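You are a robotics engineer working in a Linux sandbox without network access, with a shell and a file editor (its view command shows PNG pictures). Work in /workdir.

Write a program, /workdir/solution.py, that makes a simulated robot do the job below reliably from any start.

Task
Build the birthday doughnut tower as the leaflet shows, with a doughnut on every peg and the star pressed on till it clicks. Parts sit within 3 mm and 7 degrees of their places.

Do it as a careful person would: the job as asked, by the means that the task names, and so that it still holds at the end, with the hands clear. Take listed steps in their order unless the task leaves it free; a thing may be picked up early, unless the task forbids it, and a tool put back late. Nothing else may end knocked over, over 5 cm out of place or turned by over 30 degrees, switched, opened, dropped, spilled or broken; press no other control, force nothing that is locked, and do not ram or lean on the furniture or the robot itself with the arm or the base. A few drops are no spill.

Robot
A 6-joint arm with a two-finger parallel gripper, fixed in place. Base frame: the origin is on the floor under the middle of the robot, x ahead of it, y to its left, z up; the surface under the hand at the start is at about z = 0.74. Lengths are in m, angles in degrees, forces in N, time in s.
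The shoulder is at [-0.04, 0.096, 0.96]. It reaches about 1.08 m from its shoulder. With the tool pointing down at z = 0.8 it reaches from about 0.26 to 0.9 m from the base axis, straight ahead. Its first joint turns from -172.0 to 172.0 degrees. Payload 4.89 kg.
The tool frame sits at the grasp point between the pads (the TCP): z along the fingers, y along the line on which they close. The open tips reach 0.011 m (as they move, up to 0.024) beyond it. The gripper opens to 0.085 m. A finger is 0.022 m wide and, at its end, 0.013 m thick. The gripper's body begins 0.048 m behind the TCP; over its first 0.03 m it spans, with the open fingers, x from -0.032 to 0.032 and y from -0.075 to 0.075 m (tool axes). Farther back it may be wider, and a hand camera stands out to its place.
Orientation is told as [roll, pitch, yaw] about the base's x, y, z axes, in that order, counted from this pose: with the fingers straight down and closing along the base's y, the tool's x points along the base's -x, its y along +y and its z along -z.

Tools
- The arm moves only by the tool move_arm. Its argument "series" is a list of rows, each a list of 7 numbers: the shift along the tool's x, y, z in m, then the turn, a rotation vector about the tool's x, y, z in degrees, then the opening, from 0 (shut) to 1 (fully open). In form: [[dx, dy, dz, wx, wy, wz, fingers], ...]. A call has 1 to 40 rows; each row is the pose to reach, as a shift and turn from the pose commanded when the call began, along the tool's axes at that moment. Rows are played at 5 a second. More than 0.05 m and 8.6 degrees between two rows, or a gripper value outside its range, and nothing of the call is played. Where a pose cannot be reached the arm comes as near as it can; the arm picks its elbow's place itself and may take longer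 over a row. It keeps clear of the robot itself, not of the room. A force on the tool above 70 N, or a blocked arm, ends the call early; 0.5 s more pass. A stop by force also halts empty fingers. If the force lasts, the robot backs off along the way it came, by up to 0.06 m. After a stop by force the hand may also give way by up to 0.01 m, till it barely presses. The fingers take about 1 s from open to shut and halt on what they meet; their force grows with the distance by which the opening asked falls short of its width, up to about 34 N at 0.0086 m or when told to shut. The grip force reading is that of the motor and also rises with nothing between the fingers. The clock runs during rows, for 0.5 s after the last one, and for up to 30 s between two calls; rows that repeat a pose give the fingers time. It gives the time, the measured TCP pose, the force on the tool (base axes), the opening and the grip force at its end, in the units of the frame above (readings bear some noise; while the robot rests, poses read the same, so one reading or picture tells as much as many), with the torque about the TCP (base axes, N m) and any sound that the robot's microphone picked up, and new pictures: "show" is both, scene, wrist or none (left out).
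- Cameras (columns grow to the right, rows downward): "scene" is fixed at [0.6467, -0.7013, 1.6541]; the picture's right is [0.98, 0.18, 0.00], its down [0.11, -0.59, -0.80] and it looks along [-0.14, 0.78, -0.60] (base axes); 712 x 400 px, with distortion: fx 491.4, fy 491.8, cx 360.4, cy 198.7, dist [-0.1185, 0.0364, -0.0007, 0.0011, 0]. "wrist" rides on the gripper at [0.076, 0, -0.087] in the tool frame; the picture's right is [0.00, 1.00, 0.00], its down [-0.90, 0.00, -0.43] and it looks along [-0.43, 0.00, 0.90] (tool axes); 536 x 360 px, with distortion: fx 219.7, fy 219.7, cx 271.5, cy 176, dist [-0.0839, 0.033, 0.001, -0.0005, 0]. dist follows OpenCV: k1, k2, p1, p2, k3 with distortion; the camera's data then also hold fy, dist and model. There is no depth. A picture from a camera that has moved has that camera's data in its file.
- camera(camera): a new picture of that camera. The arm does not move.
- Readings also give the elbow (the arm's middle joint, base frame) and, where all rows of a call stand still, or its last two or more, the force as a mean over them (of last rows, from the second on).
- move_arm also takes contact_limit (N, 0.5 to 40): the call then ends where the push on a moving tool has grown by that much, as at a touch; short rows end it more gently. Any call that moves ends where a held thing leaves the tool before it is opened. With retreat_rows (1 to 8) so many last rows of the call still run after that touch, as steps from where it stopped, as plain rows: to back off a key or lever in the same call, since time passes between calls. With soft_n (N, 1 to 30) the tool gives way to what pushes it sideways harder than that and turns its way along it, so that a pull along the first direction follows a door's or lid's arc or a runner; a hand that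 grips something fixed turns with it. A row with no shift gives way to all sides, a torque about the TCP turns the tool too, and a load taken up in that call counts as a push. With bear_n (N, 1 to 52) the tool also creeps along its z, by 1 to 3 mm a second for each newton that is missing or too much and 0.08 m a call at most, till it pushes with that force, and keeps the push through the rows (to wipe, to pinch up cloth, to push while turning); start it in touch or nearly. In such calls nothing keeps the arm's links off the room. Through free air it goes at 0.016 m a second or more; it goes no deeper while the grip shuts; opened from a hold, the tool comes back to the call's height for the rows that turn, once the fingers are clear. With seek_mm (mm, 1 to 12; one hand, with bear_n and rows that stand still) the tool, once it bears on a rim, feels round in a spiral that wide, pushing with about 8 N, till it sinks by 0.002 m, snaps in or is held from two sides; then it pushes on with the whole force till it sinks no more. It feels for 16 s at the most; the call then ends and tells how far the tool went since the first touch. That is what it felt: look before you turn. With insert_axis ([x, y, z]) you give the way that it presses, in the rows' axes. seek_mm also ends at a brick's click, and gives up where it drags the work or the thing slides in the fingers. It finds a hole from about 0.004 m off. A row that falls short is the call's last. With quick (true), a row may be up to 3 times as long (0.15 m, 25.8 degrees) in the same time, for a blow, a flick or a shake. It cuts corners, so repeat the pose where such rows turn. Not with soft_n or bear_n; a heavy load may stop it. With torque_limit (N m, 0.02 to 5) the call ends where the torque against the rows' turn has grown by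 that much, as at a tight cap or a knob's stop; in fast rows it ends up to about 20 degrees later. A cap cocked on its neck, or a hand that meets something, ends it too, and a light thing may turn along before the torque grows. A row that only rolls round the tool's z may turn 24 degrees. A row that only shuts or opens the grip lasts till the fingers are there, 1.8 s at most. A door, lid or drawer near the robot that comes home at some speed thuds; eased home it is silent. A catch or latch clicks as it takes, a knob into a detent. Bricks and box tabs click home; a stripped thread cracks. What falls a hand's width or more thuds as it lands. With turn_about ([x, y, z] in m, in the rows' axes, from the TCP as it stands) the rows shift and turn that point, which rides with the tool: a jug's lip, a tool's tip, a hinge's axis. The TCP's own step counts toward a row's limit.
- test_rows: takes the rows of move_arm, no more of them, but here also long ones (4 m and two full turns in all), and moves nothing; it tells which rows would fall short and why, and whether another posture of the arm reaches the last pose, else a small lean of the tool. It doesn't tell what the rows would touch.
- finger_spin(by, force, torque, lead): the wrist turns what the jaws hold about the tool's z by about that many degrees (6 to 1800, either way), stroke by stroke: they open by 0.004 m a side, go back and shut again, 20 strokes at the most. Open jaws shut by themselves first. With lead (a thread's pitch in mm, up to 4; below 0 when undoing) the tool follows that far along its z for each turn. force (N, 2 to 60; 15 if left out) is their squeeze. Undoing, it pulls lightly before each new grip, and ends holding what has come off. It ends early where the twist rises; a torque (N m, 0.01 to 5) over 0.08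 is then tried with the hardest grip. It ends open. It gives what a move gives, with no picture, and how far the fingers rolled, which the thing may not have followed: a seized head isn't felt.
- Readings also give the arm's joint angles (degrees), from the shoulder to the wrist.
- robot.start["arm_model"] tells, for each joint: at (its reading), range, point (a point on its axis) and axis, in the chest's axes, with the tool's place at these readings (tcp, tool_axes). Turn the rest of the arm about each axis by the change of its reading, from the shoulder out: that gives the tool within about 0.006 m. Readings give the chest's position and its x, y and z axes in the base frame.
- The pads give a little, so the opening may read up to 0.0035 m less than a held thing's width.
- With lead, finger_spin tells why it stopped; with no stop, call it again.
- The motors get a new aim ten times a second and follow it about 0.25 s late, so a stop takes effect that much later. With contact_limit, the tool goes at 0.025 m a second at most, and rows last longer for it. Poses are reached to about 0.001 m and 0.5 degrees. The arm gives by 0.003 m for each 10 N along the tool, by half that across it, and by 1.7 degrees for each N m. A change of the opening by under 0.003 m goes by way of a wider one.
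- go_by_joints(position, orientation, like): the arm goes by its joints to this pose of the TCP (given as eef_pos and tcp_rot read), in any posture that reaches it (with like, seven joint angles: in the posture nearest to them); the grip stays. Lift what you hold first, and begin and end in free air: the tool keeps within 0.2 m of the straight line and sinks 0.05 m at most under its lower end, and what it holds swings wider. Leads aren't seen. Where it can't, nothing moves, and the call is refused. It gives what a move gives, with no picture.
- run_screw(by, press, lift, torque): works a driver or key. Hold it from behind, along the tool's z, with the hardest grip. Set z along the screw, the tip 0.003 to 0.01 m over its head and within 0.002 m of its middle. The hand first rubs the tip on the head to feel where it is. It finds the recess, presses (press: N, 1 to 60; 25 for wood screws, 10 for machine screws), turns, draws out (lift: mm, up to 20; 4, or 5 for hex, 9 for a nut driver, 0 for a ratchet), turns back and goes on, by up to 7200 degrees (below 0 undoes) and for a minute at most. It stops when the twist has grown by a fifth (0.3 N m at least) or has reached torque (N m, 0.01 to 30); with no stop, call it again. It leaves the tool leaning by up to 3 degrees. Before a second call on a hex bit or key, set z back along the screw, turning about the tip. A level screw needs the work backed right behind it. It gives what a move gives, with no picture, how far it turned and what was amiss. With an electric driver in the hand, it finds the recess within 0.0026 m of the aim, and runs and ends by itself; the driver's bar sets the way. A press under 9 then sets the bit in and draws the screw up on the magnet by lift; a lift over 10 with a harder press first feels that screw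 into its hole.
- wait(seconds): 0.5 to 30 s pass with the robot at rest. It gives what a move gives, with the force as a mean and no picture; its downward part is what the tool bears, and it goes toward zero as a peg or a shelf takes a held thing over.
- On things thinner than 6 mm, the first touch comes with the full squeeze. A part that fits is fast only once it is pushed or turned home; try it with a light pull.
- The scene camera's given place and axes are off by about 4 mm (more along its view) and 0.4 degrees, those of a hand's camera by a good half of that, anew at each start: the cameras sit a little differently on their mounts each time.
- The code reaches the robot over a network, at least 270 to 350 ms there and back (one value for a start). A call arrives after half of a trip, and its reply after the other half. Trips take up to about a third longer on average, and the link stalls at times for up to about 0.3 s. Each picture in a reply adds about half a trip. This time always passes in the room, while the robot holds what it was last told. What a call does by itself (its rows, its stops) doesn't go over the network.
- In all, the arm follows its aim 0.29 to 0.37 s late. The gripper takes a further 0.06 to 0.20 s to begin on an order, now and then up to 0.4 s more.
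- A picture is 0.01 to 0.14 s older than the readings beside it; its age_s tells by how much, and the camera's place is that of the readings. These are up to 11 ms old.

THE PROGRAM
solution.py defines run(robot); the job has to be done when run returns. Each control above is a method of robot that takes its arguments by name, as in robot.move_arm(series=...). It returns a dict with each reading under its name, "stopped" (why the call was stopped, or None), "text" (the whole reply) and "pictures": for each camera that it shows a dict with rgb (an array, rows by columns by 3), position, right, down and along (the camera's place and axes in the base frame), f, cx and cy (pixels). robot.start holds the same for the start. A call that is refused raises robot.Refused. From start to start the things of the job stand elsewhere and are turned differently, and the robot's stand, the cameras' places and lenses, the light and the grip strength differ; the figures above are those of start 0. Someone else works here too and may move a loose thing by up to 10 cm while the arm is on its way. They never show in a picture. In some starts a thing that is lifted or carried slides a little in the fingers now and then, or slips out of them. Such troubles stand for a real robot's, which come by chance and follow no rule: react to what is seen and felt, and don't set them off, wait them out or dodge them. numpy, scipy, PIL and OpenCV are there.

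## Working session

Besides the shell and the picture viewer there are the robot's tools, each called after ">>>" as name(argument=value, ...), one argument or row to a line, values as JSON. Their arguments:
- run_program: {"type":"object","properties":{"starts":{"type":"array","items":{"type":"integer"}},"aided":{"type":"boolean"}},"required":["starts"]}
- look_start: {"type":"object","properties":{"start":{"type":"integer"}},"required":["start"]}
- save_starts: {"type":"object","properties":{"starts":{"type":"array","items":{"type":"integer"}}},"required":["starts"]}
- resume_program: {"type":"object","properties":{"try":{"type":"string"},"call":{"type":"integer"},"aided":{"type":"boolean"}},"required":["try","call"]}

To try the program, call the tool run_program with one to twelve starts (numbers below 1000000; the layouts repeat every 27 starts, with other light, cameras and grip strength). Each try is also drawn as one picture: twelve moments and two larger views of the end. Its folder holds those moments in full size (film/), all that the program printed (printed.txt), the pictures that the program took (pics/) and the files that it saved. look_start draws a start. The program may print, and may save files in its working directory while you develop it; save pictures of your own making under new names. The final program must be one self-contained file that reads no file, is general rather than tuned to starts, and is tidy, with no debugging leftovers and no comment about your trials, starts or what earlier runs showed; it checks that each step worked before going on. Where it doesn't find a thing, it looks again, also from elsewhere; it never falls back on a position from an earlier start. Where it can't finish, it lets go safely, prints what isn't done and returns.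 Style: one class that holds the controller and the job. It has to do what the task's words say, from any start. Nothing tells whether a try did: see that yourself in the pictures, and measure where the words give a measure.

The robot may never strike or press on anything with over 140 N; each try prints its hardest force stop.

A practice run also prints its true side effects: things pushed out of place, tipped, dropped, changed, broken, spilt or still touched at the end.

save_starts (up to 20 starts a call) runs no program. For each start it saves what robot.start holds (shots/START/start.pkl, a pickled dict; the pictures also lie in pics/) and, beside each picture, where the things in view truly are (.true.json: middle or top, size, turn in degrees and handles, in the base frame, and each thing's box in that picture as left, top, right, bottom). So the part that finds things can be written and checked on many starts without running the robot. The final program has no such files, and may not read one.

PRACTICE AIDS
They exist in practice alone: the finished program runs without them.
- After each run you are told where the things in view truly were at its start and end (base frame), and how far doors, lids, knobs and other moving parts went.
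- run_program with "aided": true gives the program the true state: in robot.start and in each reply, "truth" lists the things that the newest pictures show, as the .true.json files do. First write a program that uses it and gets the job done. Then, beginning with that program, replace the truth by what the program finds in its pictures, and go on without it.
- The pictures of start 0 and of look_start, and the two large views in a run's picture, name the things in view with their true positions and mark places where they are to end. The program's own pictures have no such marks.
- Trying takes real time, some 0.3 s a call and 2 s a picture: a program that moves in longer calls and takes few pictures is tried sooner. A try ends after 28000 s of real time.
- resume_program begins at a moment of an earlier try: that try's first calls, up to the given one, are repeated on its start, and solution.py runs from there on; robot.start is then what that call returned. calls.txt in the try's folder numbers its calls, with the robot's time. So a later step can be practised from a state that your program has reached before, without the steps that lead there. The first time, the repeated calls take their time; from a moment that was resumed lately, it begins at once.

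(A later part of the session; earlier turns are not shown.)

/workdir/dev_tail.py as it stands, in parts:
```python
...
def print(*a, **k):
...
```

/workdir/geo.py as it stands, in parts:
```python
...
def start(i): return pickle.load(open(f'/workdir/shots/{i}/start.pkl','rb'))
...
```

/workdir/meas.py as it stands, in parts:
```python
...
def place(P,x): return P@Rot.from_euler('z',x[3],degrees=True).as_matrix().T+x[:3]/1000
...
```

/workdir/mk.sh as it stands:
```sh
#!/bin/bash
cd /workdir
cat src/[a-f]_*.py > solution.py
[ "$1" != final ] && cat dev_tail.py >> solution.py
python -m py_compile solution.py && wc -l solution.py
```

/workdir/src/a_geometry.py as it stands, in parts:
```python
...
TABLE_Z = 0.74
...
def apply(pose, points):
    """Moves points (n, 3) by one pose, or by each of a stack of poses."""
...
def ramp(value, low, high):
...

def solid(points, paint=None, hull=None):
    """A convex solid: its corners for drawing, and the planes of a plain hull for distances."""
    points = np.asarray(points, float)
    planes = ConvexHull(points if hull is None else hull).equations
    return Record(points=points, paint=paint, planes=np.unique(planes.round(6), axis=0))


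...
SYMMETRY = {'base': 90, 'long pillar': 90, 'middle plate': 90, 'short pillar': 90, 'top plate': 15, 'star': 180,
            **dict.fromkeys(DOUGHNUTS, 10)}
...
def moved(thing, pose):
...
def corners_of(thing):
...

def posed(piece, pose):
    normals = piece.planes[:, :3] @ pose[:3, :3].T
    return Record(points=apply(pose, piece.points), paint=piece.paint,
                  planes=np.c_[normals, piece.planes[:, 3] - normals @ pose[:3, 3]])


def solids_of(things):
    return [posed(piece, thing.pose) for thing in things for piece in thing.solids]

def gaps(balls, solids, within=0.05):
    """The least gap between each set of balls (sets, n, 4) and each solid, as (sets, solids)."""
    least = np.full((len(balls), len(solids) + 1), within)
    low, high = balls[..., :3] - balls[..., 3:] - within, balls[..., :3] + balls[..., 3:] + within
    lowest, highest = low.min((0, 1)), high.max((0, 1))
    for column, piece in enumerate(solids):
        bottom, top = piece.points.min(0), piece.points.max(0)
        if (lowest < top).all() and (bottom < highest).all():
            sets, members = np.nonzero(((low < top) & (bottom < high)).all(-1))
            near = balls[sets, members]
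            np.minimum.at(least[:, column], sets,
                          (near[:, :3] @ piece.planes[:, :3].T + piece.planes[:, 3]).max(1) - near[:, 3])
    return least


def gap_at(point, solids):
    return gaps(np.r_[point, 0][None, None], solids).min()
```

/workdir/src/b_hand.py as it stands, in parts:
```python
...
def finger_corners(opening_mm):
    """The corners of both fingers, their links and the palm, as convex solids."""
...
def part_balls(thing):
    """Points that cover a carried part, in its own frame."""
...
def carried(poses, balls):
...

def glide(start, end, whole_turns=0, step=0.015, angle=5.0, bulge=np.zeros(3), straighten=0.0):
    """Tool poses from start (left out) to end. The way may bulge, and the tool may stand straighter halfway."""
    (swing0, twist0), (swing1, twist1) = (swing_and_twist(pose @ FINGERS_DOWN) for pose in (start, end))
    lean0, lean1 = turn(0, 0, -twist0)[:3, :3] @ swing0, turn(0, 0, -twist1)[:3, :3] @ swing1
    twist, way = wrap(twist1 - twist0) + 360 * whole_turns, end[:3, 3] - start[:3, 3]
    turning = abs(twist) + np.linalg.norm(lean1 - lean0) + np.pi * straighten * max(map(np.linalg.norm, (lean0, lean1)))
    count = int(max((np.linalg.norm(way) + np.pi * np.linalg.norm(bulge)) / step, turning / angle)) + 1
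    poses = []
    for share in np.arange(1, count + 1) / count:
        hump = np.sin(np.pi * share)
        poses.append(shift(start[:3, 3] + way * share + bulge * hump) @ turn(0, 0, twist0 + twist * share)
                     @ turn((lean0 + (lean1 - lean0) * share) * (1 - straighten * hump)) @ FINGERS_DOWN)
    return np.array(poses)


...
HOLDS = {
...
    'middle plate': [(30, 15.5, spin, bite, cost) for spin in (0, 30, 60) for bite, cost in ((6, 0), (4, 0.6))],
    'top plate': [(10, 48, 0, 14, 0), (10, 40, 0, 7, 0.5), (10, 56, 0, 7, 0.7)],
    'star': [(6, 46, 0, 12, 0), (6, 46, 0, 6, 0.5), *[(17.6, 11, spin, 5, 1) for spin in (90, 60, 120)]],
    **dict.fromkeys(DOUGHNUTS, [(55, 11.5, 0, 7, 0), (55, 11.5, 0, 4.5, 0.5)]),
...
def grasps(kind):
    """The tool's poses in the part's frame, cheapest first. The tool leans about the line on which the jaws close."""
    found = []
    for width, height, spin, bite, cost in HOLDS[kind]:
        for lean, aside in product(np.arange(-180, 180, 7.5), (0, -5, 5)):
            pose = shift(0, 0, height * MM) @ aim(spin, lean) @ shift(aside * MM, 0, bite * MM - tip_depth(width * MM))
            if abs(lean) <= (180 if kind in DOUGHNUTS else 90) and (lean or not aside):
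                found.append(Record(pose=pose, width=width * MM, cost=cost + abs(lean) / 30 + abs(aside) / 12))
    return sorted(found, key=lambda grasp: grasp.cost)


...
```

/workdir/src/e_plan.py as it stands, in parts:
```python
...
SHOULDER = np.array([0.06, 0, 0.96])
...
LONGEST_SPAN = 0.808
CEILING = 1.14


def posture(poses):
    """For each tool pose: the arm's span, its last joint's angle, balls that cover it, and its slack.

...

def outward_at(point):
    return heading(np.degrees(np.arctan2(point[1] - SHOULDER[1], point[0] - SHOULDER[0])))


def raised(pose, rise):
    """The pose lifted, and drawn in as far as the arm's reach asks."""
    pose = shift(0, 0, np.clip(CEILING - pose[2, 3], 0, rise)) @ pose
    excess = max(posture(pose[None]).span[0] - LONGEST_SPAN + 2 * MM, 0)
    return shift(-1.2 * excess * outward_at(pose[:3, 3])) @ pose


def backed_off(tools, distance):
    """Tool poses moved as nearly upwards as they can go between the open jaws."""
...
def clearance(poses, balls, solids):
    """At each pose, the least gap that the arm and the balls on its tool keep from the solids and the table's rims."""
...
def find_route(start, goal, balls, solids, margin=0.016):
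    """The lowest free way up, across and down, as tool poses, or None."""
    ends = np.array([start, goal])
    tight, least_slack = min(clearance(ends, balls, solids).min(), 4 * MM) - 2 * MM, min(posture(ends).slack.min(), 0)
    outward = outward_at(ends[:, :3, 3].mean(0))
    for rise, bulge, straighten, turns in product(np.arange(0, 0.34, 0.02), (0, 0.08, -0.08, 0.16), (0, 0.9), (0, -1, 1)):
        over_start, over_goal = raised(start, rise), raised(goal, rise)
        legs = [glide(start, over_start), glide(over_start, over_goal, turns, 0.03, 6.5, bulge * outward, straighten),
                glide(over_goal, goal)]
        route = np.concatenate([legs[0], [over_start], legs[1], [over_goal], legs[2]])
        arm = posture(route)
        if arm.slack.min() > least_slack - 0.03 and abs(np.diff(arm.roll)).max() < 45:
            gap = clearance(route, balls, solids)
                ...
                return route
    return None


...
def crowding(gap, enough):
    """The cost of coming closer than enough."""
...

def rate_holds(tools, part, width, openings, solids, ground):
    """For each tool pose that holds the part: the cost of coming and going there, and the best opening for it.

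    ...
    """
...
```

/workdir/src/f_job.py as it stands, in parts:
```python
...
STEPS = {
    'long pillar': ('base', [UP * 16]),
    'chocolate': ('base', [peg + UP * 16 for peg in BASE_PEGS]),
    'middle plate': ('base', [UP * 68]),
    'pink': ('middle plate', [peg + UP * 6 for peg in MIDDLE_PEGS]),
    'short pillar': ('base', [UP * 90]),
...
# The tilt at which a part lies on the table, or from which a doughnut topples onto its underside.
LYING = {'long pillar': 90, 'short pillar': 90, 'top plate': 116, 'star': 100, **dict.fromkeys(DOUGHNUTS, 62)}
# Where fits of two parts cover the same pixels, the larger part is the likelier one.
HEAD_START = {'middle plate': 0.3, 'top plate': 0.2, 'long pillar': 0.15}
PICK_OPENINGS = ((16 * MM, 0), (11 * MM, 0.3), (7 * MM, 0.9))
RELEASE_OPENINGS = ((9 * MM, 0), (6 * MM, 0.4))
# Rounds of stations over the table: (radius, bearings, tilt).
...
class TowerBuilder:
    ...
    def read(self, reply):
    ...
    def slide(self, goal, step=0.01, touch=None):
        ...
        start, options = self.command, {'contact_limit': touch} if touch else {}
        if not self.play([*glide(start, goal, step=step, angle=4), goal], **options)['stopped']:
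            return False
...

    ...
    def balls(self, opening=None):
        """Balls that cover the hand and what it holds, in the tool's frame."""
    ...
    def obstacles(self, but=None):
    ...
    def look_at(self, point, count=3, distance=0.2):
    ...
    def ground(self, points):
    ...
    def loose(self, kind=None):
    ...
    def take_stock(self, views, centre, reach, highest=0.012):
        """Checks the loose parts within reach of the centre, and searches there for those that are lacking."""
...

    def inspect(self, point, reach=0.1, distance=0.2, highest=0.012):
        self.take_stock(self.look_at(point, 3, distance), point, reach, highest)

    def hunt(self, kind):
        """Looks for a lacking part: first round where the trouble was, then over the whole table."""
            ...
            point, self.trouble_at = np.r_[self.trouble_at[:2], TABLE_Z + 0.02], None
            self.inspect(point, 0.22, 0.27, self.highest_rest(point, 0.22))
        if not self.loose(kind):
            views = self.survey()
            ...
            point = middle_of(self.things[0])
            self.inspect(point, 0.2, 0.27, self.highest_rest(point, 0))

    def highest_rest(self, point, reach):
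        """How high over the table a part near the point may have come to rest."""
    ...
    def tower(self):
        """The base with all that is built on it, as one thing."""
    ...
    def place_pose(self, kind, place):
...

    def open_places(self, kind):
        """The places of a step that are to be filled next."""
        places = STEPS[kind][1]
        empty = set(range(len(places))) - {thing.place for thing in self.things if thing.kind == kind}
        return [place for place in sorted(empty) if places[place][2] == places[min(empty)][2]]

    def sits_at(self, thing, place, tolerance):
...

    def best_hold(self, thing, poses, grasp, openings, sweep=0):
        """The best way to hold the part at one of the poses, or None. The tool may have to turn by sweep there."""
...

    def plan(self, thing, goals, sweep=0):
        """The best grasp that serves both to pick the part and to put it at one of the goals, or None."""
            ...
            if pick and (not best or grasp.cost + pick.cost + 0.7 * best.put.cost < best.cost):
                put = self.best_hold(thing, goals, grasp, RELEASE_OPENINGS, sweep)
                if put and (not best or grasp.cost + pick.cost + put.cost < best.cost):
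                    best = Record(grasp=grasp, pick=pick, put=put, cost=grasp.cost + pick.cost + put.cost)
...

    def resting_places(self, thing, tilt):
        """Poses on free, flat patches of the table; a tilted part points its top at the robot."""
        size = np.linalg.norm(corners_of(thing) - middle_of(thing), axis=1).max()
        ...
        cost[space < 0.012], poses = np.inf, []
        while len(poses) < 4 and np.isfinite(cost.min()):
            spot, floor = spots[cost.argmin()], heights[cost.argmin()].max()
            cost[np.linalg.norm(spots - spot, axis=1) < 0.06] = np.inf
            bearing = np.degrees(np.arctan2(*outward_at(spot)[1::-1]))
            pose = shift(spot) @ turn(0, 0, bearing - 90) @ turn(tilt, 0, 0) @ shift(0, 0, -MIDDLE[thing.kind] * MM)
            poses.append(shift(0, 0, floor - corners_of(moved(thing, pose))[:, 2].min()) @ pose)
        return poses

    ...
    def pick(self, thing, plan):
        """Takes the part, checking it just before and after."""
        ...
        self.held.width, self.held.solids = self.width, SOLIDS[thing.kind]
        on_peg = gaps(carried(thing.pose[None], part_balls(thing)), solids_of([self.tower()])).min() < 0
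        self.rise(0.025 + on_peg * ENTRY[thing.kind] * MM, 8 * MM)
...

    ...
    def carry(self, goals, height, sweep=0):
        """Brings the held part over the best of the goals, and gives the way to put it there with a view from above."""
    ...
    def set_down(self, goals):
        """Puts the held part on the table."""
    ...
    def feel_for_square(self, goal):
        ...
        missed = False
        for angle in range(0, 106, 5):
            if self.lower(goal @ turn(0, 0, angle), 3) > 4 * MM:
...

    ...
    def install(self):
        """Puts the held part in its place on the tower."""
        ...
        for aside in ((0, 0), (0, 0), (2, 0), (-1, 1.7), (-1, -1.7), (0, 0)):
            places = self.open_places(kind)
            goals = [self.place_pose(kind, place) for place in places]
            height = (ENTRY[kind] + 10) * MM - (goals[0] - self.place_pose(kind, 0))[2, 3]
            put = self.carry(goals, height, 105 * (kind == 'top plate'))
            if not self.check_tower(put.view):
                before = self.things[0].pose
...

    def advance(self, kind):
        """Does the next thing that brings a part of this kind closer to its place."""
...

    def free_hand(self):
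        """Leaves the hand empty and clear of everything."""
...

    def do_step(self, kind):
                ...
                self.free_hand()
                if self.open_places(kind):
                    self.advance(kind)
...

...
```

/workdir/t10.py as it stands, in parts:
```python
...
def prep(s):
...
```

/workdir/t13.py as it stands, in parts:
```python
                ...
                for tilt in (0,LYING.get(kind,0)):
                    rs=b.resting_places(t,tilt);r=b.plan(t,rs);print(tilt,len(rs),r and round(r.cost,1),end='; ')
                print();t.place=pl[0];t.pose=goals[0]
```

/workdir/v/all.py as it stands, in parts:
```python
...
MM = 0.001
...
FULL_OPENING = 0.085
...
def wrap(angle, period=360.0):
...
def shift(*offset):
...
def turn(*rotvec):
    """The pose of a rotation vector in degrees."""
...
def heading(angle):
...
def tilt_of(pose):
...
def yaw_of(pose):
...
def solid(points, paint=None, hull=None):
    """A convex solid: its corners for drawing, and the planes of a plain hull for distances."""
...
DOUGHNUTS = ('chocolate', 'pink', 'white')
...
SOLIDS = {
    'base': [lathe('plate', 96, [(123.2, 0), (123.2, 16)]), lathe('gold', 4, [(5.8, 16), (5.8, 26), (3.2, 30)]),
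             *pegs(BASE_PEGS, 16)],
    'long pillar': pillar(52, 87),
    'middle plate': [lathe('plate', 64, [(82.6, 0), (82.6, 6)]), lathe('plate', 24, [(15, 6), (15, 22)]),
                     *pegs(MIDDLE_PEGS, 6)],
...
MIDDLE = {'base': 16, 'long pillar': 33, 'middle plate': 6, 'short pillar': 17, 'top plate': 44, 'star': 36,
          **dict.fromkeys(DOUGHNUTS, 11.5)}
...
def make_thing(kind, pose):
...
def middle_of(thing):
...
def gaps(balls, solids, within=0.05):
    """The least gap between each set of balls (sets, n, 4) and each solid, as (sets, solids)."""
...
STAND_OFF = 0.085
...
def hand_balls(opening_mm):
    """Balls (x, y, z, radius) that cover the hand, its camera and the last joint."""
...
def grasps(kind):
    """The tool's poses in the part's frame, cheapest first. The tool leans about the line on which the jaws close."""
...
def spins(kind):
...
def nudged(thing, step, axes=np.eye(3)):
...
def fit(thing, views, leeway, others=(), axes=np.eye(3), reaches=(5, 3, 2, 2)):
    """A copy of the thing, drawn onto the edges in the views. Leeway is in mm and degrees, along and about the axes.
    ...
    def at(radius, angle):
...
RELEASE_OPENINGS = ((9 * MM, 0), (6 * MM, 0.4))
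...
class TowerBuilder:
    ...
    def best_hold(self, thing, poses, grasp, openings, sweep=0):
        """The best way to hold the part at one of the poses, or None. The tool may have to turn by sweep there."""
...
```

```bash
cd /workdir; python - <<'EOF'
def sub(p,*pairs):
    s=open(p).read()
    for a,b in pairs:
        assert s.count(a)==1,(p,a,s.count(a))
        s=s.replace(a,b)
    open(p,'w').write(s)
sub('src/b_hand.py',
("def glide(start, end, whole_turns=0, step=0.015, angle=5.0, bulge=np.zeros(3), straighten=0.0):\n    \"\"\"Tool poses from start (left out) to end. The way may bulge, and the tool may stand straighter halfway.\"\"\"",
 "def glide(start, end, step=0.015, angle=5.0, rough_twist=0.0, bulge=np.zeros(3), straighten=0.0):\n    \"\"\"Tool poses from start (left out) to end. The way may bulge, and the tool may stand straighter halfway.\n\n    Of the two ways round, the tool turns the one nearer to rough_twist.\n    \"\"\""),
("wrap(twist1 - twist0) + 360 * whole_turns,","rough_twist + wrap(twist1 - twist0 - rough_twist),"),
("""    'long pillar': [(24, 38, 0, 14, 0), (24, 38, 0, 7, 0.4), (12, 70, 0, 12, 0.6), (24, 18, 0, 7, 0.8)],
    'short pillar': [(24, 19, 0, 10, 0), (24, 21, 0, 6, 0.4), (12, 37, 0, 5, 1.2)],
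""","""    'long pillar': [(24, 38, 0, 14, 0), (24, 38, 0, 7, 0.4), (24, 38, 0, 1, 0.9), (12, 70, 0, 12, 0.6), (24, 18, 0, 7, 0.8)],
    'short pillar': [(24, 19, 0, 10, 0), (24, 20, 0, 6, 0.4), (24, 18, 0, 1, 0.9), (12, 37, 0, 5, 1.2)],
"""),
("*[(17.6, 11, spin, 5, 1) for spin in (90, 60, 120)]]","*[(17.6, 11, spin, 4.5, 1) for spin in (90, 75, 105)]]"),
("""    found = []
    for width, height, spin, bite, cost in HOLDS[kind]:
""","""    found, corners = [], np.vstack([piece.points for piece in SOLIDS[kind]])
    for width, height, spin, bite, cost in HOLDS[kind]:
        fingers = [solid(points) for points in finger_corners(round(width + 3))]
"""),
("""            if abs(lean) <= (180 if kind in DOUGHNUTS else 90) and (lean or not aside):
""","""            free = gaps(carried(np.linalg.inv(pose)[None], np.pad(corners, ((0, 0), (0, 1)))), fingers).min() > 1 * MM
            if free and abs(lean) <= (180 if kind in DOUGHNUTS else 90) and (lean or not aside):
"""))
sub('src/e_plan.py',
("""def outward_at(point):
    return heading(np.degrees(np.arctan2(point[1] - SHOULDER[1], point[0] - SHOULDER[0])))
""","""def bearing_of(point):
    return np.degrees(np.arctan2(point[1] - SHOULDER[1], point[0] - SHOULDER[0]))
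"""),
("outward_at(pose[:3, 3])","heading(bearing_of(pose[:3, 3]))"),
("""    tight, least_slack = min(clearance(ends, balls, solids).min(), 4 * MM) - 2 * MM, min(posture(ends).slack.min(), 0)
    outward = outward_at(ends[:, :3, 3].mean(0))
    for rise, bulge, straighten, turns in product(np.arange(0, 0.34, 0.02), (0, 0.08, -0.08, 0.16), (0, 0.9), (0, -1, 1)):
        over_start, over_goal = raised(start, rise), raised(goal, rise)
        legs = [glide(start, over_start), glide(over_start, over_goal, turns, 0.03, 6.5, bulge * outward, straighten),
                glide(over_goal, goal)]
""","""    tight, least_slack = min(clearance(ends, balls, solids).min(), 4 * MM) - 2 * MM, min(posture(ends).slack.min(), 0)
    outward = heading(bearing_of(ends[:, :3, 3].mean(0)))
    twist = wrap(bearing_of(goal[:3, 3]) - bearing_of(start[:3, 3])) - np.diff(posture(ends).roll)[0]
    for rise, bulge, straighten in DETOURS:
        over_start, over_goal = raised(start, rise), raised(goal, rise)
        legs = [glide(start, over_start), glide(over_start, over_goal, 0.03, 6.5, twist, bulge * outward, straighten),
                glide(over_goal, goal)]
"""),
("CEILING = 1.14\n","""CEILING = 1.14
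# The ways to vary a path, plainest first: its rise, its bulge away from the robot, and the tool's straightening.
DETOURS = sorted(product(np.arange(0, 0.34, 0.02), (0, 0.07, -0.07, 0.14, -0.14, -0.21), (0, 0.9)),
                 key=lambda way: way[0] + abs(way[1]) / 2.5 + way[2] / 15)
"""))
sub('src/f_job.py',
("""            bearing = np.degrees(np.arctan2(*outward_at(spot)[1::-1]))
            pose = shift(spot) @ turn(0, 0, bearing - 90) @ turn(tilt, 0, 0) @ shift(0, 0, -MIDDLE[thing.kind] * MM)
""","""            pose = shift(spot) @ turn(0, 0, bearing_of(spot) - 90) @ turn(tilt, 0, 0) @ shift(0, 0, -MIDDLE[thing.kind] * MM)
"""),
("glide(start, goal, step=step, angle=4)","glide(start, goal, step, 4)"))
EOF
cat > sub.py <<'EOF'
def sub(p,*pairs):
    p='/workdir/'+p;s=open(p).read()
    for a,b in pairs:
        assert s.count(a)==1,(p,a,s.count(a))
        s=s.replace(a,b)
    open(p,'w').write(s)
EOF
cat > t14.py <<'EOF'
from t10 import *
def fmt(r): return r and '%.1f+%.1f+%.1f[%.0f,%.0f]'%(r.grasp.cost,r.pick.cost,r.put.cost,180 - tilt_of(r.pick.tool), 180 - tilt_of(r.put.tool))
for s in map(int,sys.argv[1:]):
    b,V=prep(s);print('==',s,'r',np.linalg.norm((b.things[0].pose[:3,3]-SHOULDER)[:2]),yaw_of(b.things[0].pose))
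    for kind in STEPS:
        for t in b.loose(kind):
            pl=b.open_places(kind);goals=[b.place_pose(kind,p) for p in pl];sw=105*(kind=='top plate')
            if kind=='star': goals.append(goals[0]@turn(0,0,90))
            if kind in LYING and (kind not in DOUGHNUTS or pl[0]==0):
                keep=t.pose;tilt=LYING[kind] if kind not in DOUGHNUTS else 180
                if kind=='star': tilt=95
                t.pose=b.resting_places(t,tilt)[0];base=t.pose;out=[]
                for a in (0,60,120,180,-90):
                    t.pose=base;t.pose=nudged(t,np.array([0,0,0,0,0,a])).pose
                    r=b.plan(t,goals,sw);k='D'
                    if not r: r=b.plan(t,b.resting_places(t,0));k='U'
                    if not r: r=b.plan(t,b.resting_places(t,LYING[kind]));k='L'
                    out.append(k+str(fmt(r)))
                print(kind,*out)
            t.place=pl[0];t.pose=goals[0]
EOF
export OMP_NUM_THREADS=1; (python t14.py 1 13 > v/o1.txt 2>&1 &  python t14.py 11 24 > v/o2.txt 2>&1; wait); cat v/o1.txt v/o2.txt
```

```text
Still running in the background as job /tmp/bash_jobs.1000/392ef4311b06 (pid 2738).
```

```bash
cd /workdir; kill -- -$(cat /tmp/bash_jobs.1000/392ef4311b06/pid); cat v/o1.txt v/o2.txt; export OMP_NUM_THREADS=1; timeout 100 python -u - <<'EOF'
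from t10 import *
import cProfile,pstats
b,V=prep(1)
t=b.loose('chocolate')[0];goals=[b.place_pose('chocolate',p) for p in range(8)]
t0=time.time();print(len(grasps('chocolate')),time.time()-t0)
t.pose=b.resting_places(t,180)[0]
g=grasps('chocolate')
pr=cProfile.Profile();pr.enable()
for x in g[::10]: b.best_hold(t,goals,x,RELEASE_OPENINGS)
pr.disable();pstats.Stats(pr).sort_stats('cumtime').print_stats(14)
EOF
```

```text
284 0.25891876220703125
         411664 function calls (411432 primitive calls) in 5.751 seconds

   Ordered by: cumulative time
   List reduced from 121 to 14 due to restriction <14>

   ncalls  tottime  percall  cumtime  percall filename:lineno(function)
       29    0.014    0.000    5.751    0.198 /workdir/v/all.py:1215(best_hold)
      232    0.057    0.000    5.621    0.024 /workdir/v/all.py:888(rate_holds)
       80    2.074    0.026    4.826    0.060 /workdir/v/all.py:179(gaps)
    31588    2.318    0.000    2.318    0.000 {method 'reduce' of 'numpy.ufunc' objects}
    13406    0.033    0.000    1.785    0.000 {method 'all' of 'numpy.ndarray' objects}
      544    0.150    0.000    0.479    0.001 /workdir/v/all.py:795(posture)
     8366    0.015    0.000    0.449    0.000 {method 'max' of 'numpy.ndarray' objects}
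     3006    0.300    0.000    0.300    0.000 {method 'nonzero' of 'numpy.ndarray' objects}
     6008    0.009    0.000    0.139    0.000 {method 'min' of 'numpy.ndarray' objects}
```

```bash
cd /workdir; python - <<'EOF'
from sub import sub
s=open('src/a_geometry.py').read();a=s.index("def gaps(");b=s.index("def gap_at(")
s=s[:a]+'''def gaps(balls, solids, within=0.05):
    """The least gap between each set of balls (sets, n, 4) and each solid, as (sets, solids); at most within."""
    least, flat = np.full((len(balls), len(solids) + 1), within), balls.reshape(-1, 4)
    low, high = (np.ascontiguousarray(flat[:, :3].T + side * (flat[:, 3] + within)) for side in (-1, 1))
    lowest, highest = low.min(1), high.max(1)
    for column, piece in enumerate(solids):
        if (lowest < piece.high).all() and (piece.low < highest).all():
            near = np.flatnonzero(low[2] < piece.high[2])
            for axis in range(3):
                near = near[(low[axis, near] < piece.high[axis]) & (piece.low[axis] < high[axis, near])]
            depth = (piece.planes[:, :3] @ flat[near, :3].T + piece.planes[:, 3:]).max(0)
            np.minimum.at(least[:, column], near // balls.shape[1], depth - flat[near, 3])
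    return least


'''+s[b:]
open('src/a_geometry.py','w').write(s)
sub('src/a_geometry.py',
("    return Record(points=points, paint=paint, planes=np.unique(planes.round(6), axis=0))","    return posed(Record(points=points, paint=paint, planes=np.unique(planes.round(6), axis=0)), np.eye(4))"),
("""def posed(piece, pose):
    normals = piece.planes[:, :3] @ pose[:3, :3].T
    return Record(points=apply(pose, piece.points), paint=piece.paint,
                  planes=np.c_[normals, piece.planes[:, 3] - normals @ pose[:3, 3]])


""",""),
("""def solid(points,""","""def posed(piece, pose):
    points, normals = apply(pose, piece.points), piece.planes[:, :3] @ pose[:3, :3].T
    return Record(points=points, paint=piece.paint, low=points.min(0), high=points.max(0),
                  planes=np.column_stack([normals, piece.planes[:, 3] - normals @ pose[:3, 3]]))


def solid(points,"""))
s=open('src/e_plan.py').read();a=s.index("def rate_holds(")
s=s[:a]+'''def rate_holds(tools, part, width, openings, solids, ground, limit):
    """For each tool pose that holds the part: the cost of coming and going there, and the best opening for it.

    Openings are pairs of a width beyond the part's and its cost; ground gives the height of the low things.
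    Costs above the limit may be given as endless.
    """
    arm, top = posture(tools), posture(backed_off(tools, STAND_OFF))
    slack = np.where(abs(arm.roll - top.roll) < 45, np.minimum(arm.slack, top.slack), -1)
    shut, floor = hand_balls(round(width / MM)), max(corners_of(part)[:, 2].min(), TABLE_Z)
    lowest = (tools[:, 2, :3] @ shut[:, :3].T - shut[:, 3]).min(1) + tools[:, 2, 3]
    plain = crowding(lowest - floor, 4.5 * MM) + 1.5 * (1 - slack) ** 2 + 2 * (1 + tools[:, 2, 2]) + abs(arm.roll) / 400
    plain[(slack <= 0) | (tools[:, 2, 2] > 0.05) | (abs(tools[:, 2, 1]) > 0.75)] = np.inf
    costs, own = np.full((len(openings), len(tools)), np.inf), solids_of([part])
    for row, (extra, cost) in enumerate(openings):
        usable = plain + cost < np.minimum(costs.min(0), limit)
        if usable.any():
            way = np.concatenate([backed_off(tools[usable], distance) for distance in (0, 0.015, 0.04, STAND_OFF)])
            hand = carried(way, hand_balls(round((width + extra) / MM)))
            gap = gaps(np.concatenate([hand, posture(way).balls], 1), own + solids, 0.01)
            gap, low = gap.reshape(4, usable.sum(), -1).min(0), hand[:usable.sum()]
            overlap = (ground(low[..., :3]) - low[..., 2] + low[..., 3]).max(1)
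            costs[row, usable] = (plain[usable] + cost + crowding(gap[:, len(own):].min(1), 0.01)
                                  + crowding(gap[:, :len(own)].min(1), 2.5 * MM) + 1.5 * ramp(overlap, -3 * MM, 2 * MM))
    return costs.min(0), width + np.array([extra for extra, _ in openings])[costs.argmin(0)]
'''
open('src/e_plan.py','w').write(s)
s=open('src/f_job.py').read();a=s.index("    def best_hold(");b=s.index("    def resting_places(")
s=s[:a]+'''    def best_hold(self, thing, poses, grasp, openings, solids, limit=np.inf, sweep=0):
        """The best way to hold the part at one of the poses, or None. The tool may have to turn by sweep there."""
        best = None
        for index, pose in enumerate(poses):
            tools = pose @ spins(thing.kind) @ grasp.pose
            costs, widths = rate_holds(tools, moved(thing, pose), grasp.width, openings, solids, self.ground, limit)
            costs = np.max([np.roll(costs, -k) for k in range(sweep // SYMMETRY[thing.kind] + 1)], 0)
            if costs.min() < limit:
                spin, limit = costs.argmin(), costs.min()
                best = Record(cost=limit, tool=tools[spin], opening=widths[spin], index=index, spin=spins(thing.kind)[spin])
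        return best

    def plan(self, thing, goals, sweep=0):
        """The best grasp that serves both to pick the part and to put it at one of the goals, or None."""
        best, limit, solids = None, np.inf, self.obstacles(but=thing)
        for grasp in grasps(thing.kind):
            pick = self.best_hold(thing, [thing.pose], grasp, PICK_OPENINGS, solids, limit - grasp.cost)
            put = pick and self.best_hold(thing, goals, grasp, RELEASE_OPENINGS, solids, limit - grasp.cost - pick.cost, sweep)
            if put:
                best, limit = Record(grasp=grasp, pick=pick, put=put), grasp.cost + pick.cost + put.cost - 0.05
            if grasp.cost > limit:
                break
        return best

'''+s[b:]
s=s.replace("""                                 RELEASE_OPENINGS, sweep)
            if put is None""","""                                 RELEASE_OPENINGS, self.obstacles(), sweep=sweep)
            if put is None""")
open('src/f_job.py','w').write(s)
sub('t14.py',("round(r.cost,1)","1")) if 'r.cost' in open('t14.py').read() else 0
sub('t14.py',("print(kind,*out)","print(kind,*out,round(time.time()-t0))"),("keep=t.pose;","t0=time.time();keep=t.pose;"))
EOF
rm v/b*.pkl; export OMP_NUM_THREADS=1; (timeout 400 python -u t14.py 1 13 > v/o1.txt 2>&1 &  timeout 400 python -u t14.py 11 24 > v/o2.txt 2>&1; wait); cat v/o1.txt v/o2.txt
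```

```text
== 1 r 0.5901746933056112 134.93198325640535
long pillar D2.9+0.3+1.1[30,60] D2.6+1.4+0.5[52,38] LNone LNone D2.6+1.0+0.5[52,38] 6
chocolate LNone LNone LNone LNone LNone 20
pink LNone LNone LNone LNone LNone 30
short pillar D2.6+0.5+1.9[38,52] L3.4+0.2+0.0[0,0] D2.3+1.0+2.1[60,30] D2.1+2.0+1.1[68,22] L3.1+0.3+0.1[8,8] 4
top plate U3.4+0.8+1.3[48,68] D3.1+1.3+1.8[56,60] D3.1+3.6+1.8[56,60] D2.9+1.6+1.0[64,52] U3.6+0.7+1.5[41,75] 4
white LNone LNone LNone LNone LNone 34
star L4.0+0.4+0.1[5,10] L4.0+0.6+0.1[5,10] L4.0+0.7+0.1[5,10] LNone L4.0+0.6+0.1[5,10] 4
== 13 r 0.5738857525204245 136.72002358549054
long pillar D2.9+0.7+1.0[30,60] D2.6+0.7+0.8[38,52] L3.4+0.6+0.0[0,0] LNone L3.4+0.4+0.0[0,0] 4
chocolate LNone LNone LNone LNone LNone 30
pink LNone LNone LNone LNone LNone 25
short pillar L3.1+0.1+0.1[8,8] D2.9+0.5+2.0[30,60] D2.6+1.0+1.9[38,52] D2.1+2.2+1.1[68,22] D2.6+0.7+1.9[38,52] 2
top plate L3.9+2.2+2.2[34,34] D3.1+1.3+1.7[56,60] D3.4+1.6+2.1[48,68] D2.9+1.5+1.0[64,52] D3.4+1.0+2.1[48,68] 3
white LNone LNone LNone LNone LNone 24
star L4.0+0.4+0.1[5,10] L4.0+0.6+0.1[5,10] L4.0+0.7+0.1[5,10] L4.0+0.4+1.9[5,10] L4.0+0.6+0.1[5,10] 4
== 11 r 0.5774689865280193 135.90431084845792
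long pillar D2.6+0.5+0.8[38,52] D2.6+1.0+0.4[52,38] D2.6+0.8+0.4[52,38] D2.6+0.8+0.4[52,38] D2.6+1.0+0.4[52,38] 2
chocolate LNone LNone LNone LNone LNone 18
pink LNone LNone LNone LNone LNone 17
short pillar D2.6+0.5+1.9[38,52] D2.9+0.5+2.0[30,60] D2.6+1.0+1.9[38,52] D2.3+1.2+2.0[60,30] D2.6+0.7+1.9[38,52] 2
top plate D3.4+0.8+2.3[48,68] D3.1+1.4+1.7[56,60] LNone L4.1+1.7+2.0[26,26] D3.1+1.3+1.7[56,60] 4
white LNone LNone LNone LNone LNone 17
star L4.0+0.4+0.1[5,10] L4.0+0.6+0.1[5,10] L4.0+0.7+0.1[5,10] LNone L4.0+0.6+0.1[5,10] 4
== 24 r 0.6390245424730977 134.97061362556244
long pillar D2.6+0.5+0.9[38,52] D2.6+2.4+1.1[38,52] LNone LNone LNone 2
chocolate LNone LNone LNone LNone LNone 21
pink LNone LNone LNone LNone LNone 26
short pillar D2.6+0.5+2.0[38,52] D2.6+0.7+2.0[38,52] D2.6+1.0+2.0[38,52] D2.1+2.0+1.1[68,22] D2.6+0.8+2.0[38,52] 2
top plate U3.4+0.8+1.3[48,68] D3.1+1.3+1.5[56,60] D3.1+3.6+1.5[56,60] D2.9+1.7+0.9[64,52] U3.9+0.9+1.9[34,82] 4
white LNone LNone LNone LNone LNone 32
star L4.0+0.4+0.1[5,10] L4.0+0.6+0.1[5,10] L4.0+0.7+0.1[5,10] LNone L4.0+0.6+0.1[5,10] 6
```

```bash
cd /workdir; python - <<'EOF'
from sub import sub
sub('src/f_job.py',
("RELEASE_OPENINGS = ((9 * MM, 0), (6 * MM, 0.4))","RELEASE_OPENINGS = ((9 * MM, 0), (6 * MM, 0.4), (42 * MM, 1.5))"),
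("dict.fromkeys(DOUGHNUTS, 62)","dict.fromkeys(DOUGHNUTS, 72)"),("'star': 100,","'star': 96,"),
("a tilted part points its top at the robot","a tilted part points its top to one side of the robot"),
("while len(poses) < 4 and np.isfinite(cost.min()):","while len(poses) < 6 and np.isfinite(cost.min()):"),
("""            pose = shift(spot) @ turn(0, 0, bearing_of(spot) - 90) @ turn(tilt, 0, 0) @ shift(0, 0, -MIDDLE[thing.kind] * MM)
            poses.append(shift(0, 0, floor - corners_of(moved(thing, pose))[:, 2].min()) @ pose)
""","""            for aside in (-90, 90) if thing.kind in DOUGHNUTS else (-35, 35):
                pose = (shift(spot) @ turn(0, 0, bearing_of(spot) - 90 + aside) @ turn(tilt, 0, 0)
                        @ shift(0, 0, -MIDDLE[thing.kind] * MM))
                poses.append(shift(0, 0, floor - corners_of(moved(thing, pose))[:, 2].min()) @ pose)
"""))
sub('src/e_plan.py',("        if usable.any():\n            way","        if usable.any() and width + extra <= FULL_OPENING:\n            way"))
sub('t14.py',("(kind not in DOUGHNUTS or pl[0]==0)","(kind not in DOUGHNUTS or pl[0]==0 and kind=='pink')"))
EOF
export OMP_NUM_THREADS=1; (timeout 400 python -u t14.py 1 13 > v/o1.txt 2>&1 &  timeout 400 python -u t14.py 11 24 > v/o2.txt 2>&1; wait); cat v/o1.txt v/o2.txt
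```

```text
== 1 r 0.5901746933056112 134.93198325640535
long pillar D2.9+0.4+1.1[30,60] D2.6+0.6+0.8[38,52] D3.4+2.9+1.6[15,75] L3.4+0.1+0.4[0,0] D2.6+0.9+0.5[52,38] 4
pink L4.7+2.6+0.7[68,40] L4.7+2.6+0.7[68,40] L4.7+2.6+0.7[68,40] L4.7+2.6+0.7[68,40] L4.7+2.6+0.7[68,40] 49
short pillar D3.6+0.2+1.4[23,68] D3.6+0.3+1.4[23,68] L3.4+0.2+0.1[0,0] D2.1+1.2+1.1[68,22] D3.6+0.5+1.4[23,68] 5
top plate D2.9+2.6+1.0[64,52] D2.9+1.5+1.0[64,52] D2.9+1.2+1.0[64,52] D3.1+3.5+1.8[56,60] D2.9+1.2+1.0[64,52] 3
star L4.4+0.1+0.1[5,6] L4.4+0.1+0.1[5,6] L4.4+0.3+0.1[5,6] L4.4+0.1+0.4[5,6] L4.4+0.3+0.1[5,6] 6
== 13 r 0.5738857525204245 136.72002358549054
long pillar D2.6+0.5+0.8[38,52] D2.6+0.9+0.9[38,52] D2.6+0.9+0.8[38,52] L3.4+0.4+0.3[0,0] L3.4+0.6+0.1[0,0] 3
pink L4.2+2.0+0.7[68,40] L4.2+2.0+0.7[68,40] L4.2+2.0+0.7[68,40] L4.2+2.0+0.7[68,40] L4.2+2.0+0.7[68,40] 18
short pillar D2.6+0.5+1.9[38,52] L3.1+0.2+0.1[8,8] D2.6+0.9+1.9[38,52] D1.8+1.5+2.4[60,30] D2.1+1.3+1.1[68,22] 4
top plate U3.6+0.6+1.5[41,75] L4.1+0.6+0.3[26,26] D3.4+1.0+2.1[48,68] D3.1+3.5+1.7[56,60] D2.9+1.2+1.0[64,52] 7
star L4.4+0.1+0.1[5,6] L4.4+0.1+0.1[5,6] L4.4+0.3+0.1[5,6] L4.4+0.1+0.3[5,6] L4.4+0.3+0.1[5,6] 6
== 11 r 0.5774689865280193 135.90431084845792
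long pillar D2.6+0.5+0.8[38,52] D1.6+2.0+0.2[68,22] D2.6+0.9+0.4[52,38] D2.3+1.0+0.3[60,30] D2.3+1.1+0.3[60,30] 2
pink L4.2+2.0+0.7[68,40] L4.2+2.0+0.7[68,40] L4.2+2.0+0.7[68,40] L4.2+2.0+0.7[68,40] L4.2+2.0+0.7[68,40] 18
short pillar D2.6+0.5+1.9[38,52] D2.6+0.6+1.9[38,52] D3.1+2.9+3.0[23,68] D2.1+2.0+1.5[52,38] D2.3+1.1+1.9[60,30] 4
top plate D2.9+2.6+0.9[64,52] D2.9+1.5+0.9[64,52] L4.1+2.4+0.3[26,26] LNone D2.9+1.2+0.9[64,52] 6
star L4.4+0.1+0.1[5,6] L4.4+0.1+0.1[5,6] L4.4+0.3+0.1[5,6] L4.4+0.1+0.4[5,6] L4.4+0.3+0.1[5,6] 6
== 24 r 0.6390245424730977 134.97061362556244
long pillar D2.9+0.4+1.1[30,60] D2.9+0.4+1.1[30,60] LNone L3.8+1.8+0.4[0,0] L4.2+1.8+0.5[0,0] 4
pink L4.9+2.8+0.9[60,49] L4.9+2.8+0.9[60,49] L4.9+2.8+0.9[60,49] L4.9+2.8+0.9[60,49] L4.9+2.8+0.9[60,49] 40
short pillar D2.6+0.6+2.0[38,52] D2.1+1.7+1.1[68,22] D2.1+1.4+1.1[68,22] D2.1+2.0+1.5[52,38] D2.1+1.3+1.1[68,22] 2
top plate D3.1+2.1+1.5[56,60] D2.9+1.5+0.9[64,52] D2.9+1.8+0.9[64,52] D2.9+1.1+0.9[64,52] D2.9+1.2+0.9[64,52] 3
star L4.4+0.1+0.1[5,6] L4.4+0.1+0.1[5,6] L4.4+0.3+0.1[5,6] L4.4+0.1+0.4[5,6] L4.4+0.3+0.1[5,6] 5
```

```bash
cd /workdir; export OMP_NUM_THREADS=1; timeout 300 python -u - <<'EOF'
from t10 import *
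b,V=prep(1)
for kind in list(STEPS)[:-1]:
    for t in b.loose(kind):
        pl=b.open_places(kind);t.place=pl[0];t.pose=b.place_pose(kind,pl[0])
t=b.loose('star')[0];goal=b.place_pose('star',0);sol=b.obstacles(t)
for g in grasps('star'):
    if g.width>.01 and g.cost>3.3:
        tools=goal@spins('star')@g.pose
        pk=b.best_hold(t,[t.pose],g,PICK_OPENINGS,sol)
        c=rate_holds(tools,moved(t,goal),g.width,RELEASE_OPENINGS,sol,b.ground,99)[0]
        sh=carried(tools,hand_balls(18))
        if abs(g.pose[0,1])>.99: print('%.1f'%g.cost,g.pose[:3,3]*1e3,g.pose[:3,2],pk and round(pk.cost,1),c,posture(tools).slack,(sh[...,2]-sh[...,3]).min(1)-goal[2,3])
EOF
```

```text
3.4 [ 0.   19.75 16.63] [-0.   -0.87 -0.5 ] None [inf inf] [0.06 0.68] [-0.01 -0.01]
3.4 [ -0.   -19.75  16.63] [ 0.    0.87 -0.5 ] None [inf inf] [-0.3   0.84] [-0.03 -0.03]
3.5 [ 0.   19.24 16.15] [-0.   -0.97 -0.26] None [inf inf] [-0.2  -0.25] [-0.02 -0.02]
3.5 [ -0.   -19.24  16.15] [ 0.    0.97 -0.26] 2.4 [inf inf] [-0.43  0.9 ] [-0.06 -0.06]
3.7 [ 0.   20.31 14.  ] [-0.   -0.92 -0.38] None [inf inf] [-0.05  0.17] [-0.01 -0.01]
3.7 [ -0.   -20.31  14.  ] [ 0.    0.92 -0.38] None [inf inf] [-0.37  0.76] [-0.05 -0.05]
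3.8 [ 0.   19.75 13.6 ] [-0.   -0.99 -0.13] None [inf inf] [-0.37 -0.62] [-0.03 -0.03]
3.8 [ -0.   -19.75  13.6 ] [ 0.    0.99 -0.13] 2.5 [inf inf] [-0.62  0.84] [-0.08 -0.08]
3.9 [ 0.   20.53 11.33] [-0.   -0.97 -0.26] None [inf inf] [-0.2  -0.26] [-0.02 -0.02]
3.9 [ -0.   -20.53  11.33] [ 0.    0.97 -0.26] 2.0 [inf inf] [-0.43  0.89] [-0.07 -0.07]
4.0 [ 0.   19.92 11.  ] [-0. -1. -0.] 3.4 [inf inf] [-0.56 -0.92] [-0.05 -0.05]
4.0 [ -0.   -19.92  11.  ] [ 0.  1. -0.] 3.6 [inf inf] [-0.92  0.79] [-0.09 -0.09]
4.2 [ 0.   20.4   8.64] [-0.   -0.99 -0.13] 4.8 [inf inf] [-0.37 -0.62] [-0.04 -0.04]
4.2 [ -0.   -20.4    8.64] [ 0.    0.99 -0.13] 2.4 [inf inf] [-0.62  0.83] [-0.08 -0.08]
4.4 [ 0.   19.92  6.  ] [-0. -1. -0.] None [inf inf] [-0.56 -0.9 ] [-0.06 -0.06]
4.4 [ -0.   -19.92   6.  ] [ 0.  1. -0.] None [inf inf] [-0.9   0.79] [-0.1 -0.1]
```

```bash
cd /workdir; python - <<'EOF'
from sub import sub
sub('src/e_plan.py',
("max(corners_of(part)[:, 2].min(), TABLE_Z)\n","np.clip(corners_of(part)[:, 2].min(), TABLE_Z, TABLE_Z + 0.012)\n"),
("""    costs, own = np.full((len(openings), len(tools)), np.inf), solids_of([part])
""","""    costs, own = np.full((len(openings), len(tools)), np.inf), solids_of([part])
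    enough = np.array([2.5] * len(own) + [5 if piece.paint == 'plate' else 10 for piece in solids] + [1]) * MM
"""),
("""            costs[row, usable] = (plain[usable] + cost + crowding(gap[:, len(own):].min(1), 0.01)
                                  + crowding(gap[:, :len(own)].min(1), 2.5 * MM) + 1.5 * ramp(overlap, -3 * MM, 2 * MM))
""","""            costs[row, usable] = plain[usable] + cost + crowding(gap, enough).max(1) + 1.5 * ramp(overlap, -3 * MM, 2 * MM)
"""))
s=open('src/f_job.py').read();a=s.index("    def advance(");b=s.index("    def free_hand(")
s=s[:a]+'''    def shift_aside(self, things):
        """Moves one of the parts to a free patch, upright if that can be done; tells whether a way was found."""
        for upright_first, thing in product((True, False), things):
            if not thing.sure:
                self.inspect(thing)
                return True
            rests = self.resting_places(thing, 0 if upright_first else LYING.get(thing.kind, 0))
            plan = self.plan(thing, rests)
            if plan:
                self.pick(thing, plan)
                self.set_down(rests)
                return True
        return False

    def advance(self, kind):
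        """Does the next thing that brings a part of this kind closer to its place."""
        goals, places = self.goals(kind)
        room_needed = solids_of([make_thing(kind, goal) for goal in goals])
        in_the_way = [thing for thing in self.loose() if gap_between(thing, room_needed) < 3 * MM]
        if self.shift_aside([thing for thing in in_the_way if thing.kind != kind]):
            return
        loose = sorted([thing for thing in in_the_way if thing.kind == kind] or self.loose(kind),
                       key=lambda thing: np.linalg.norm(middle_of(thing) - SHOULDER))
        if not loose:
            return self.hunt(kind)
        for thing in loose:
            if not thing.sure:
                return self.inspect(thing)
            thing.place = next((place for place in places if self.sits_at(thing, place, 2.2 * MM)), None)
            if thing.place is not None:
                return
            plan = self.plan(thing, goals, SWEEP.get(kind, 0))
            if plan:
                self.pick(thing, plan)
                return self.install()
        neighbours = [thing for thing in self.loose() if thing.kind != kind and gap_between(thing, solids_of(loose)) < 0.04]
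        if not self.shift_aside(loose) and not self.shift_aside(neighbours):
            for thing in loose:
                thing.sure = False
            raise RuntimeError(f'no way to grasp the {kind} was found')

'''+s[b:]
open('src/f_job.py','w').write(s)
sub('src/f_job.py',
("""    def inspect(self, point, reach=0.1, distance=0.2, highest=0.012):
        self.take_stock(self.look_at(point, 3, distance), point, reach, highest)
""","""    def inspect(self, thing):
        point = self.trouble_at = middle_of(thing)
        self.take_stock(self.look_at(point), point, 0.13, max(corners_of(thing)[:, 2].min() - TABLE_Z, 0.012))
"""),
("            self.inspect(point, 0.22, 0.27, self.highest_rest(point, 0.22))\n","            self.take_stock(self.look_at(point, 3, 0.27), point, 0.22, self.highest_rest(point, 0.22))\n"),
("            self.inspect(point, 0.2, 0.27, self.highest_rest(point, 0))\n","            self.take_stock(self.look_at(point, 4, 0.27), point, 0.2, self.highest_rest(point, 0))\n"),
("""    def open_places(self, kind):
        \"\"\"The places of a step that are to be filled next.\"\"\"
        places = STEPS[kind][1]
        empty = set(range(len(places))) - {thing.place for thing in self.things if thing.kind == kind}
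        return [place for place in sorted(empty) if places[place][2] == places[min(empty)][2]]
""","""    def goals(self, kind):
        \"\"\"The poses that are to be filled next in a step, and the numbers of their places.\"\"\"
        offsets = STEPS[kind][1]
        empty = set(range(len(offsets))) - {thing.place for thing in self.things if thing.kind == kind}
        places = [place for place in sorted(empty) if offsets[place][2] == offsets[min(empty)][2]]
        return [self.place_pose(kind, place) for place in places], places
"""),
("""            places = self.open_places(kind)
            goals = [self.place_pose(kind, place) for place in places]
""","""            goals, places = self.goals(kind)
"""),
("""            put = self.carry(goals, height, 105 * (kind == 'top plate'))
            if not""","""            put = self.carry(goals, height, SWEEP.get(kind, 0))
            if not"""),
("put = self.carry(goals, height, 105 * (kind == 'top plate'))","put = self.carry(goals, height, SWEEP.get(kind, 0))"),
("if self.open_places(kind):","if self.goals(kind)[0]:"),
("for angle in range(0, 106, 5):","for angle in range(0, SWEEP['top plate'], 5):"),
("PICK_OPENINGS = (","# How far the tool may have to turn a part over its place to find the fit.\nSWEEP = {'top plate': 105}\nPICK_OPENINGS = ("),
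("on_peg = gaps(carried(thing.pose[None], part_balls(thing)), solids_of([self.tower()])).min() < 0","on_peg = gap_between(thing, solids_of([self.tower()])) < 0"))
sub('src/b_hand.py',("def glide(","def gap_between(thing, solids):\n    return gaps(carried(thing.pose[None], part_balls(thing)), solids).min()\n\n\ndef glide("))
sub('t14.py',("pl=b.open_places(kind);goals=[b.place_pose(kind,p) for p in pl];","goals,pl=b.goals(kind);"),("if kind in LYING and (kind not in DOUGHNUTS or pl[0]==0 and kind=='pink')","if kind=='star'"),("            if kind=='star': goals.append(goals[0]@turn(0,0,90))\n",""))
EOF
./mk.sh; export OMP_NUM_THREADS=1; (timeout 400 python -u t14.py 1 13 5 8 > v/o1.txt 2>&1 &  timeout 400 python -u t14.py 11 24 18 20 > v/o2.txt 2>&1; wait); cat v/o1.txt v/o2.txt
```

```text
1565 solution.py
== 1 r 0.5901746933056112 134.93198325640535
star D4.0+1.5+3.2[5,90] D4.0+0.8+3.2[5,90] D4.0+0.6+3.2[5,90] D4.0+0.4+3.2[5,90] D4.0+0.6+3.2[5,90] 2
== 13 r 0.5738857525204245 136.72002358549054
star D3.2+2.0+3.4[42,52] D4.0+0.8+3.5[5,90] D4.0+0.6+3.5[5,90] D4.0+0.4+3.5[5,90] D4.0+0.6+3.5[5,90] 3
== 5 r 0.6453294918971335 134.92427675359892
star D4.0+1.5+3.1[5,90] D4.0+0.8+3.1[5,90] D4.0+0.6+3.1[5,90] D4.0+0.5+3.1[5,90] D4.0+0.6+3.1[5,90] 1
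== 8 r 0.6700158178131644 132.17754324014433
star D4.0+1.4+3.1[5,90] D4.0+0.8+3.1[5,90] D4.0+0.6+3.1[5,90] D4.0+0.5+3.1[5,90] D4.0+0.6+3.1[5,90] 3
== 11 r 0.5774689865280193 135.90431084845792
star D4.0+1.5+3.4[5,90] D4.0+0.8+3.4[5,90] D4.0+0.6+3.4[5,90] D4.0+0.5+3.4[5,90] D4.0+0.6+3.4[5,90] 2
== 24 r 0.6390245424730977 134.97061362556244
star D4.0+1.5+3.1[5,90] D4.0+0.8+3.1[5,90] D4.0+0.6+3.1[5,90] D4.0+0.4+3.1[5,90] D4.0+0.6+3.1[5,90] 3
== 18 r 0.5397542990087343 132.18053115040664
star D3.4+1.5+3.9[35,60] D3.2+2.1+3.4[42,52] D2.9+2.5+3.1[50,45] D2.9+2.4+3.1[50,45] D2.9+2.5+3.1[50,45] 2
== 20 r 0.6226290688502719 130.47038596831356
star D4.0+1.5+3.1[5,90] D4.0+0.8+3.1[5,90] D4.0+0.6+3.1[5,90] D4.0+0.5+3.1[5,90] D4.0+0.6+3.1[5,90] 1
```

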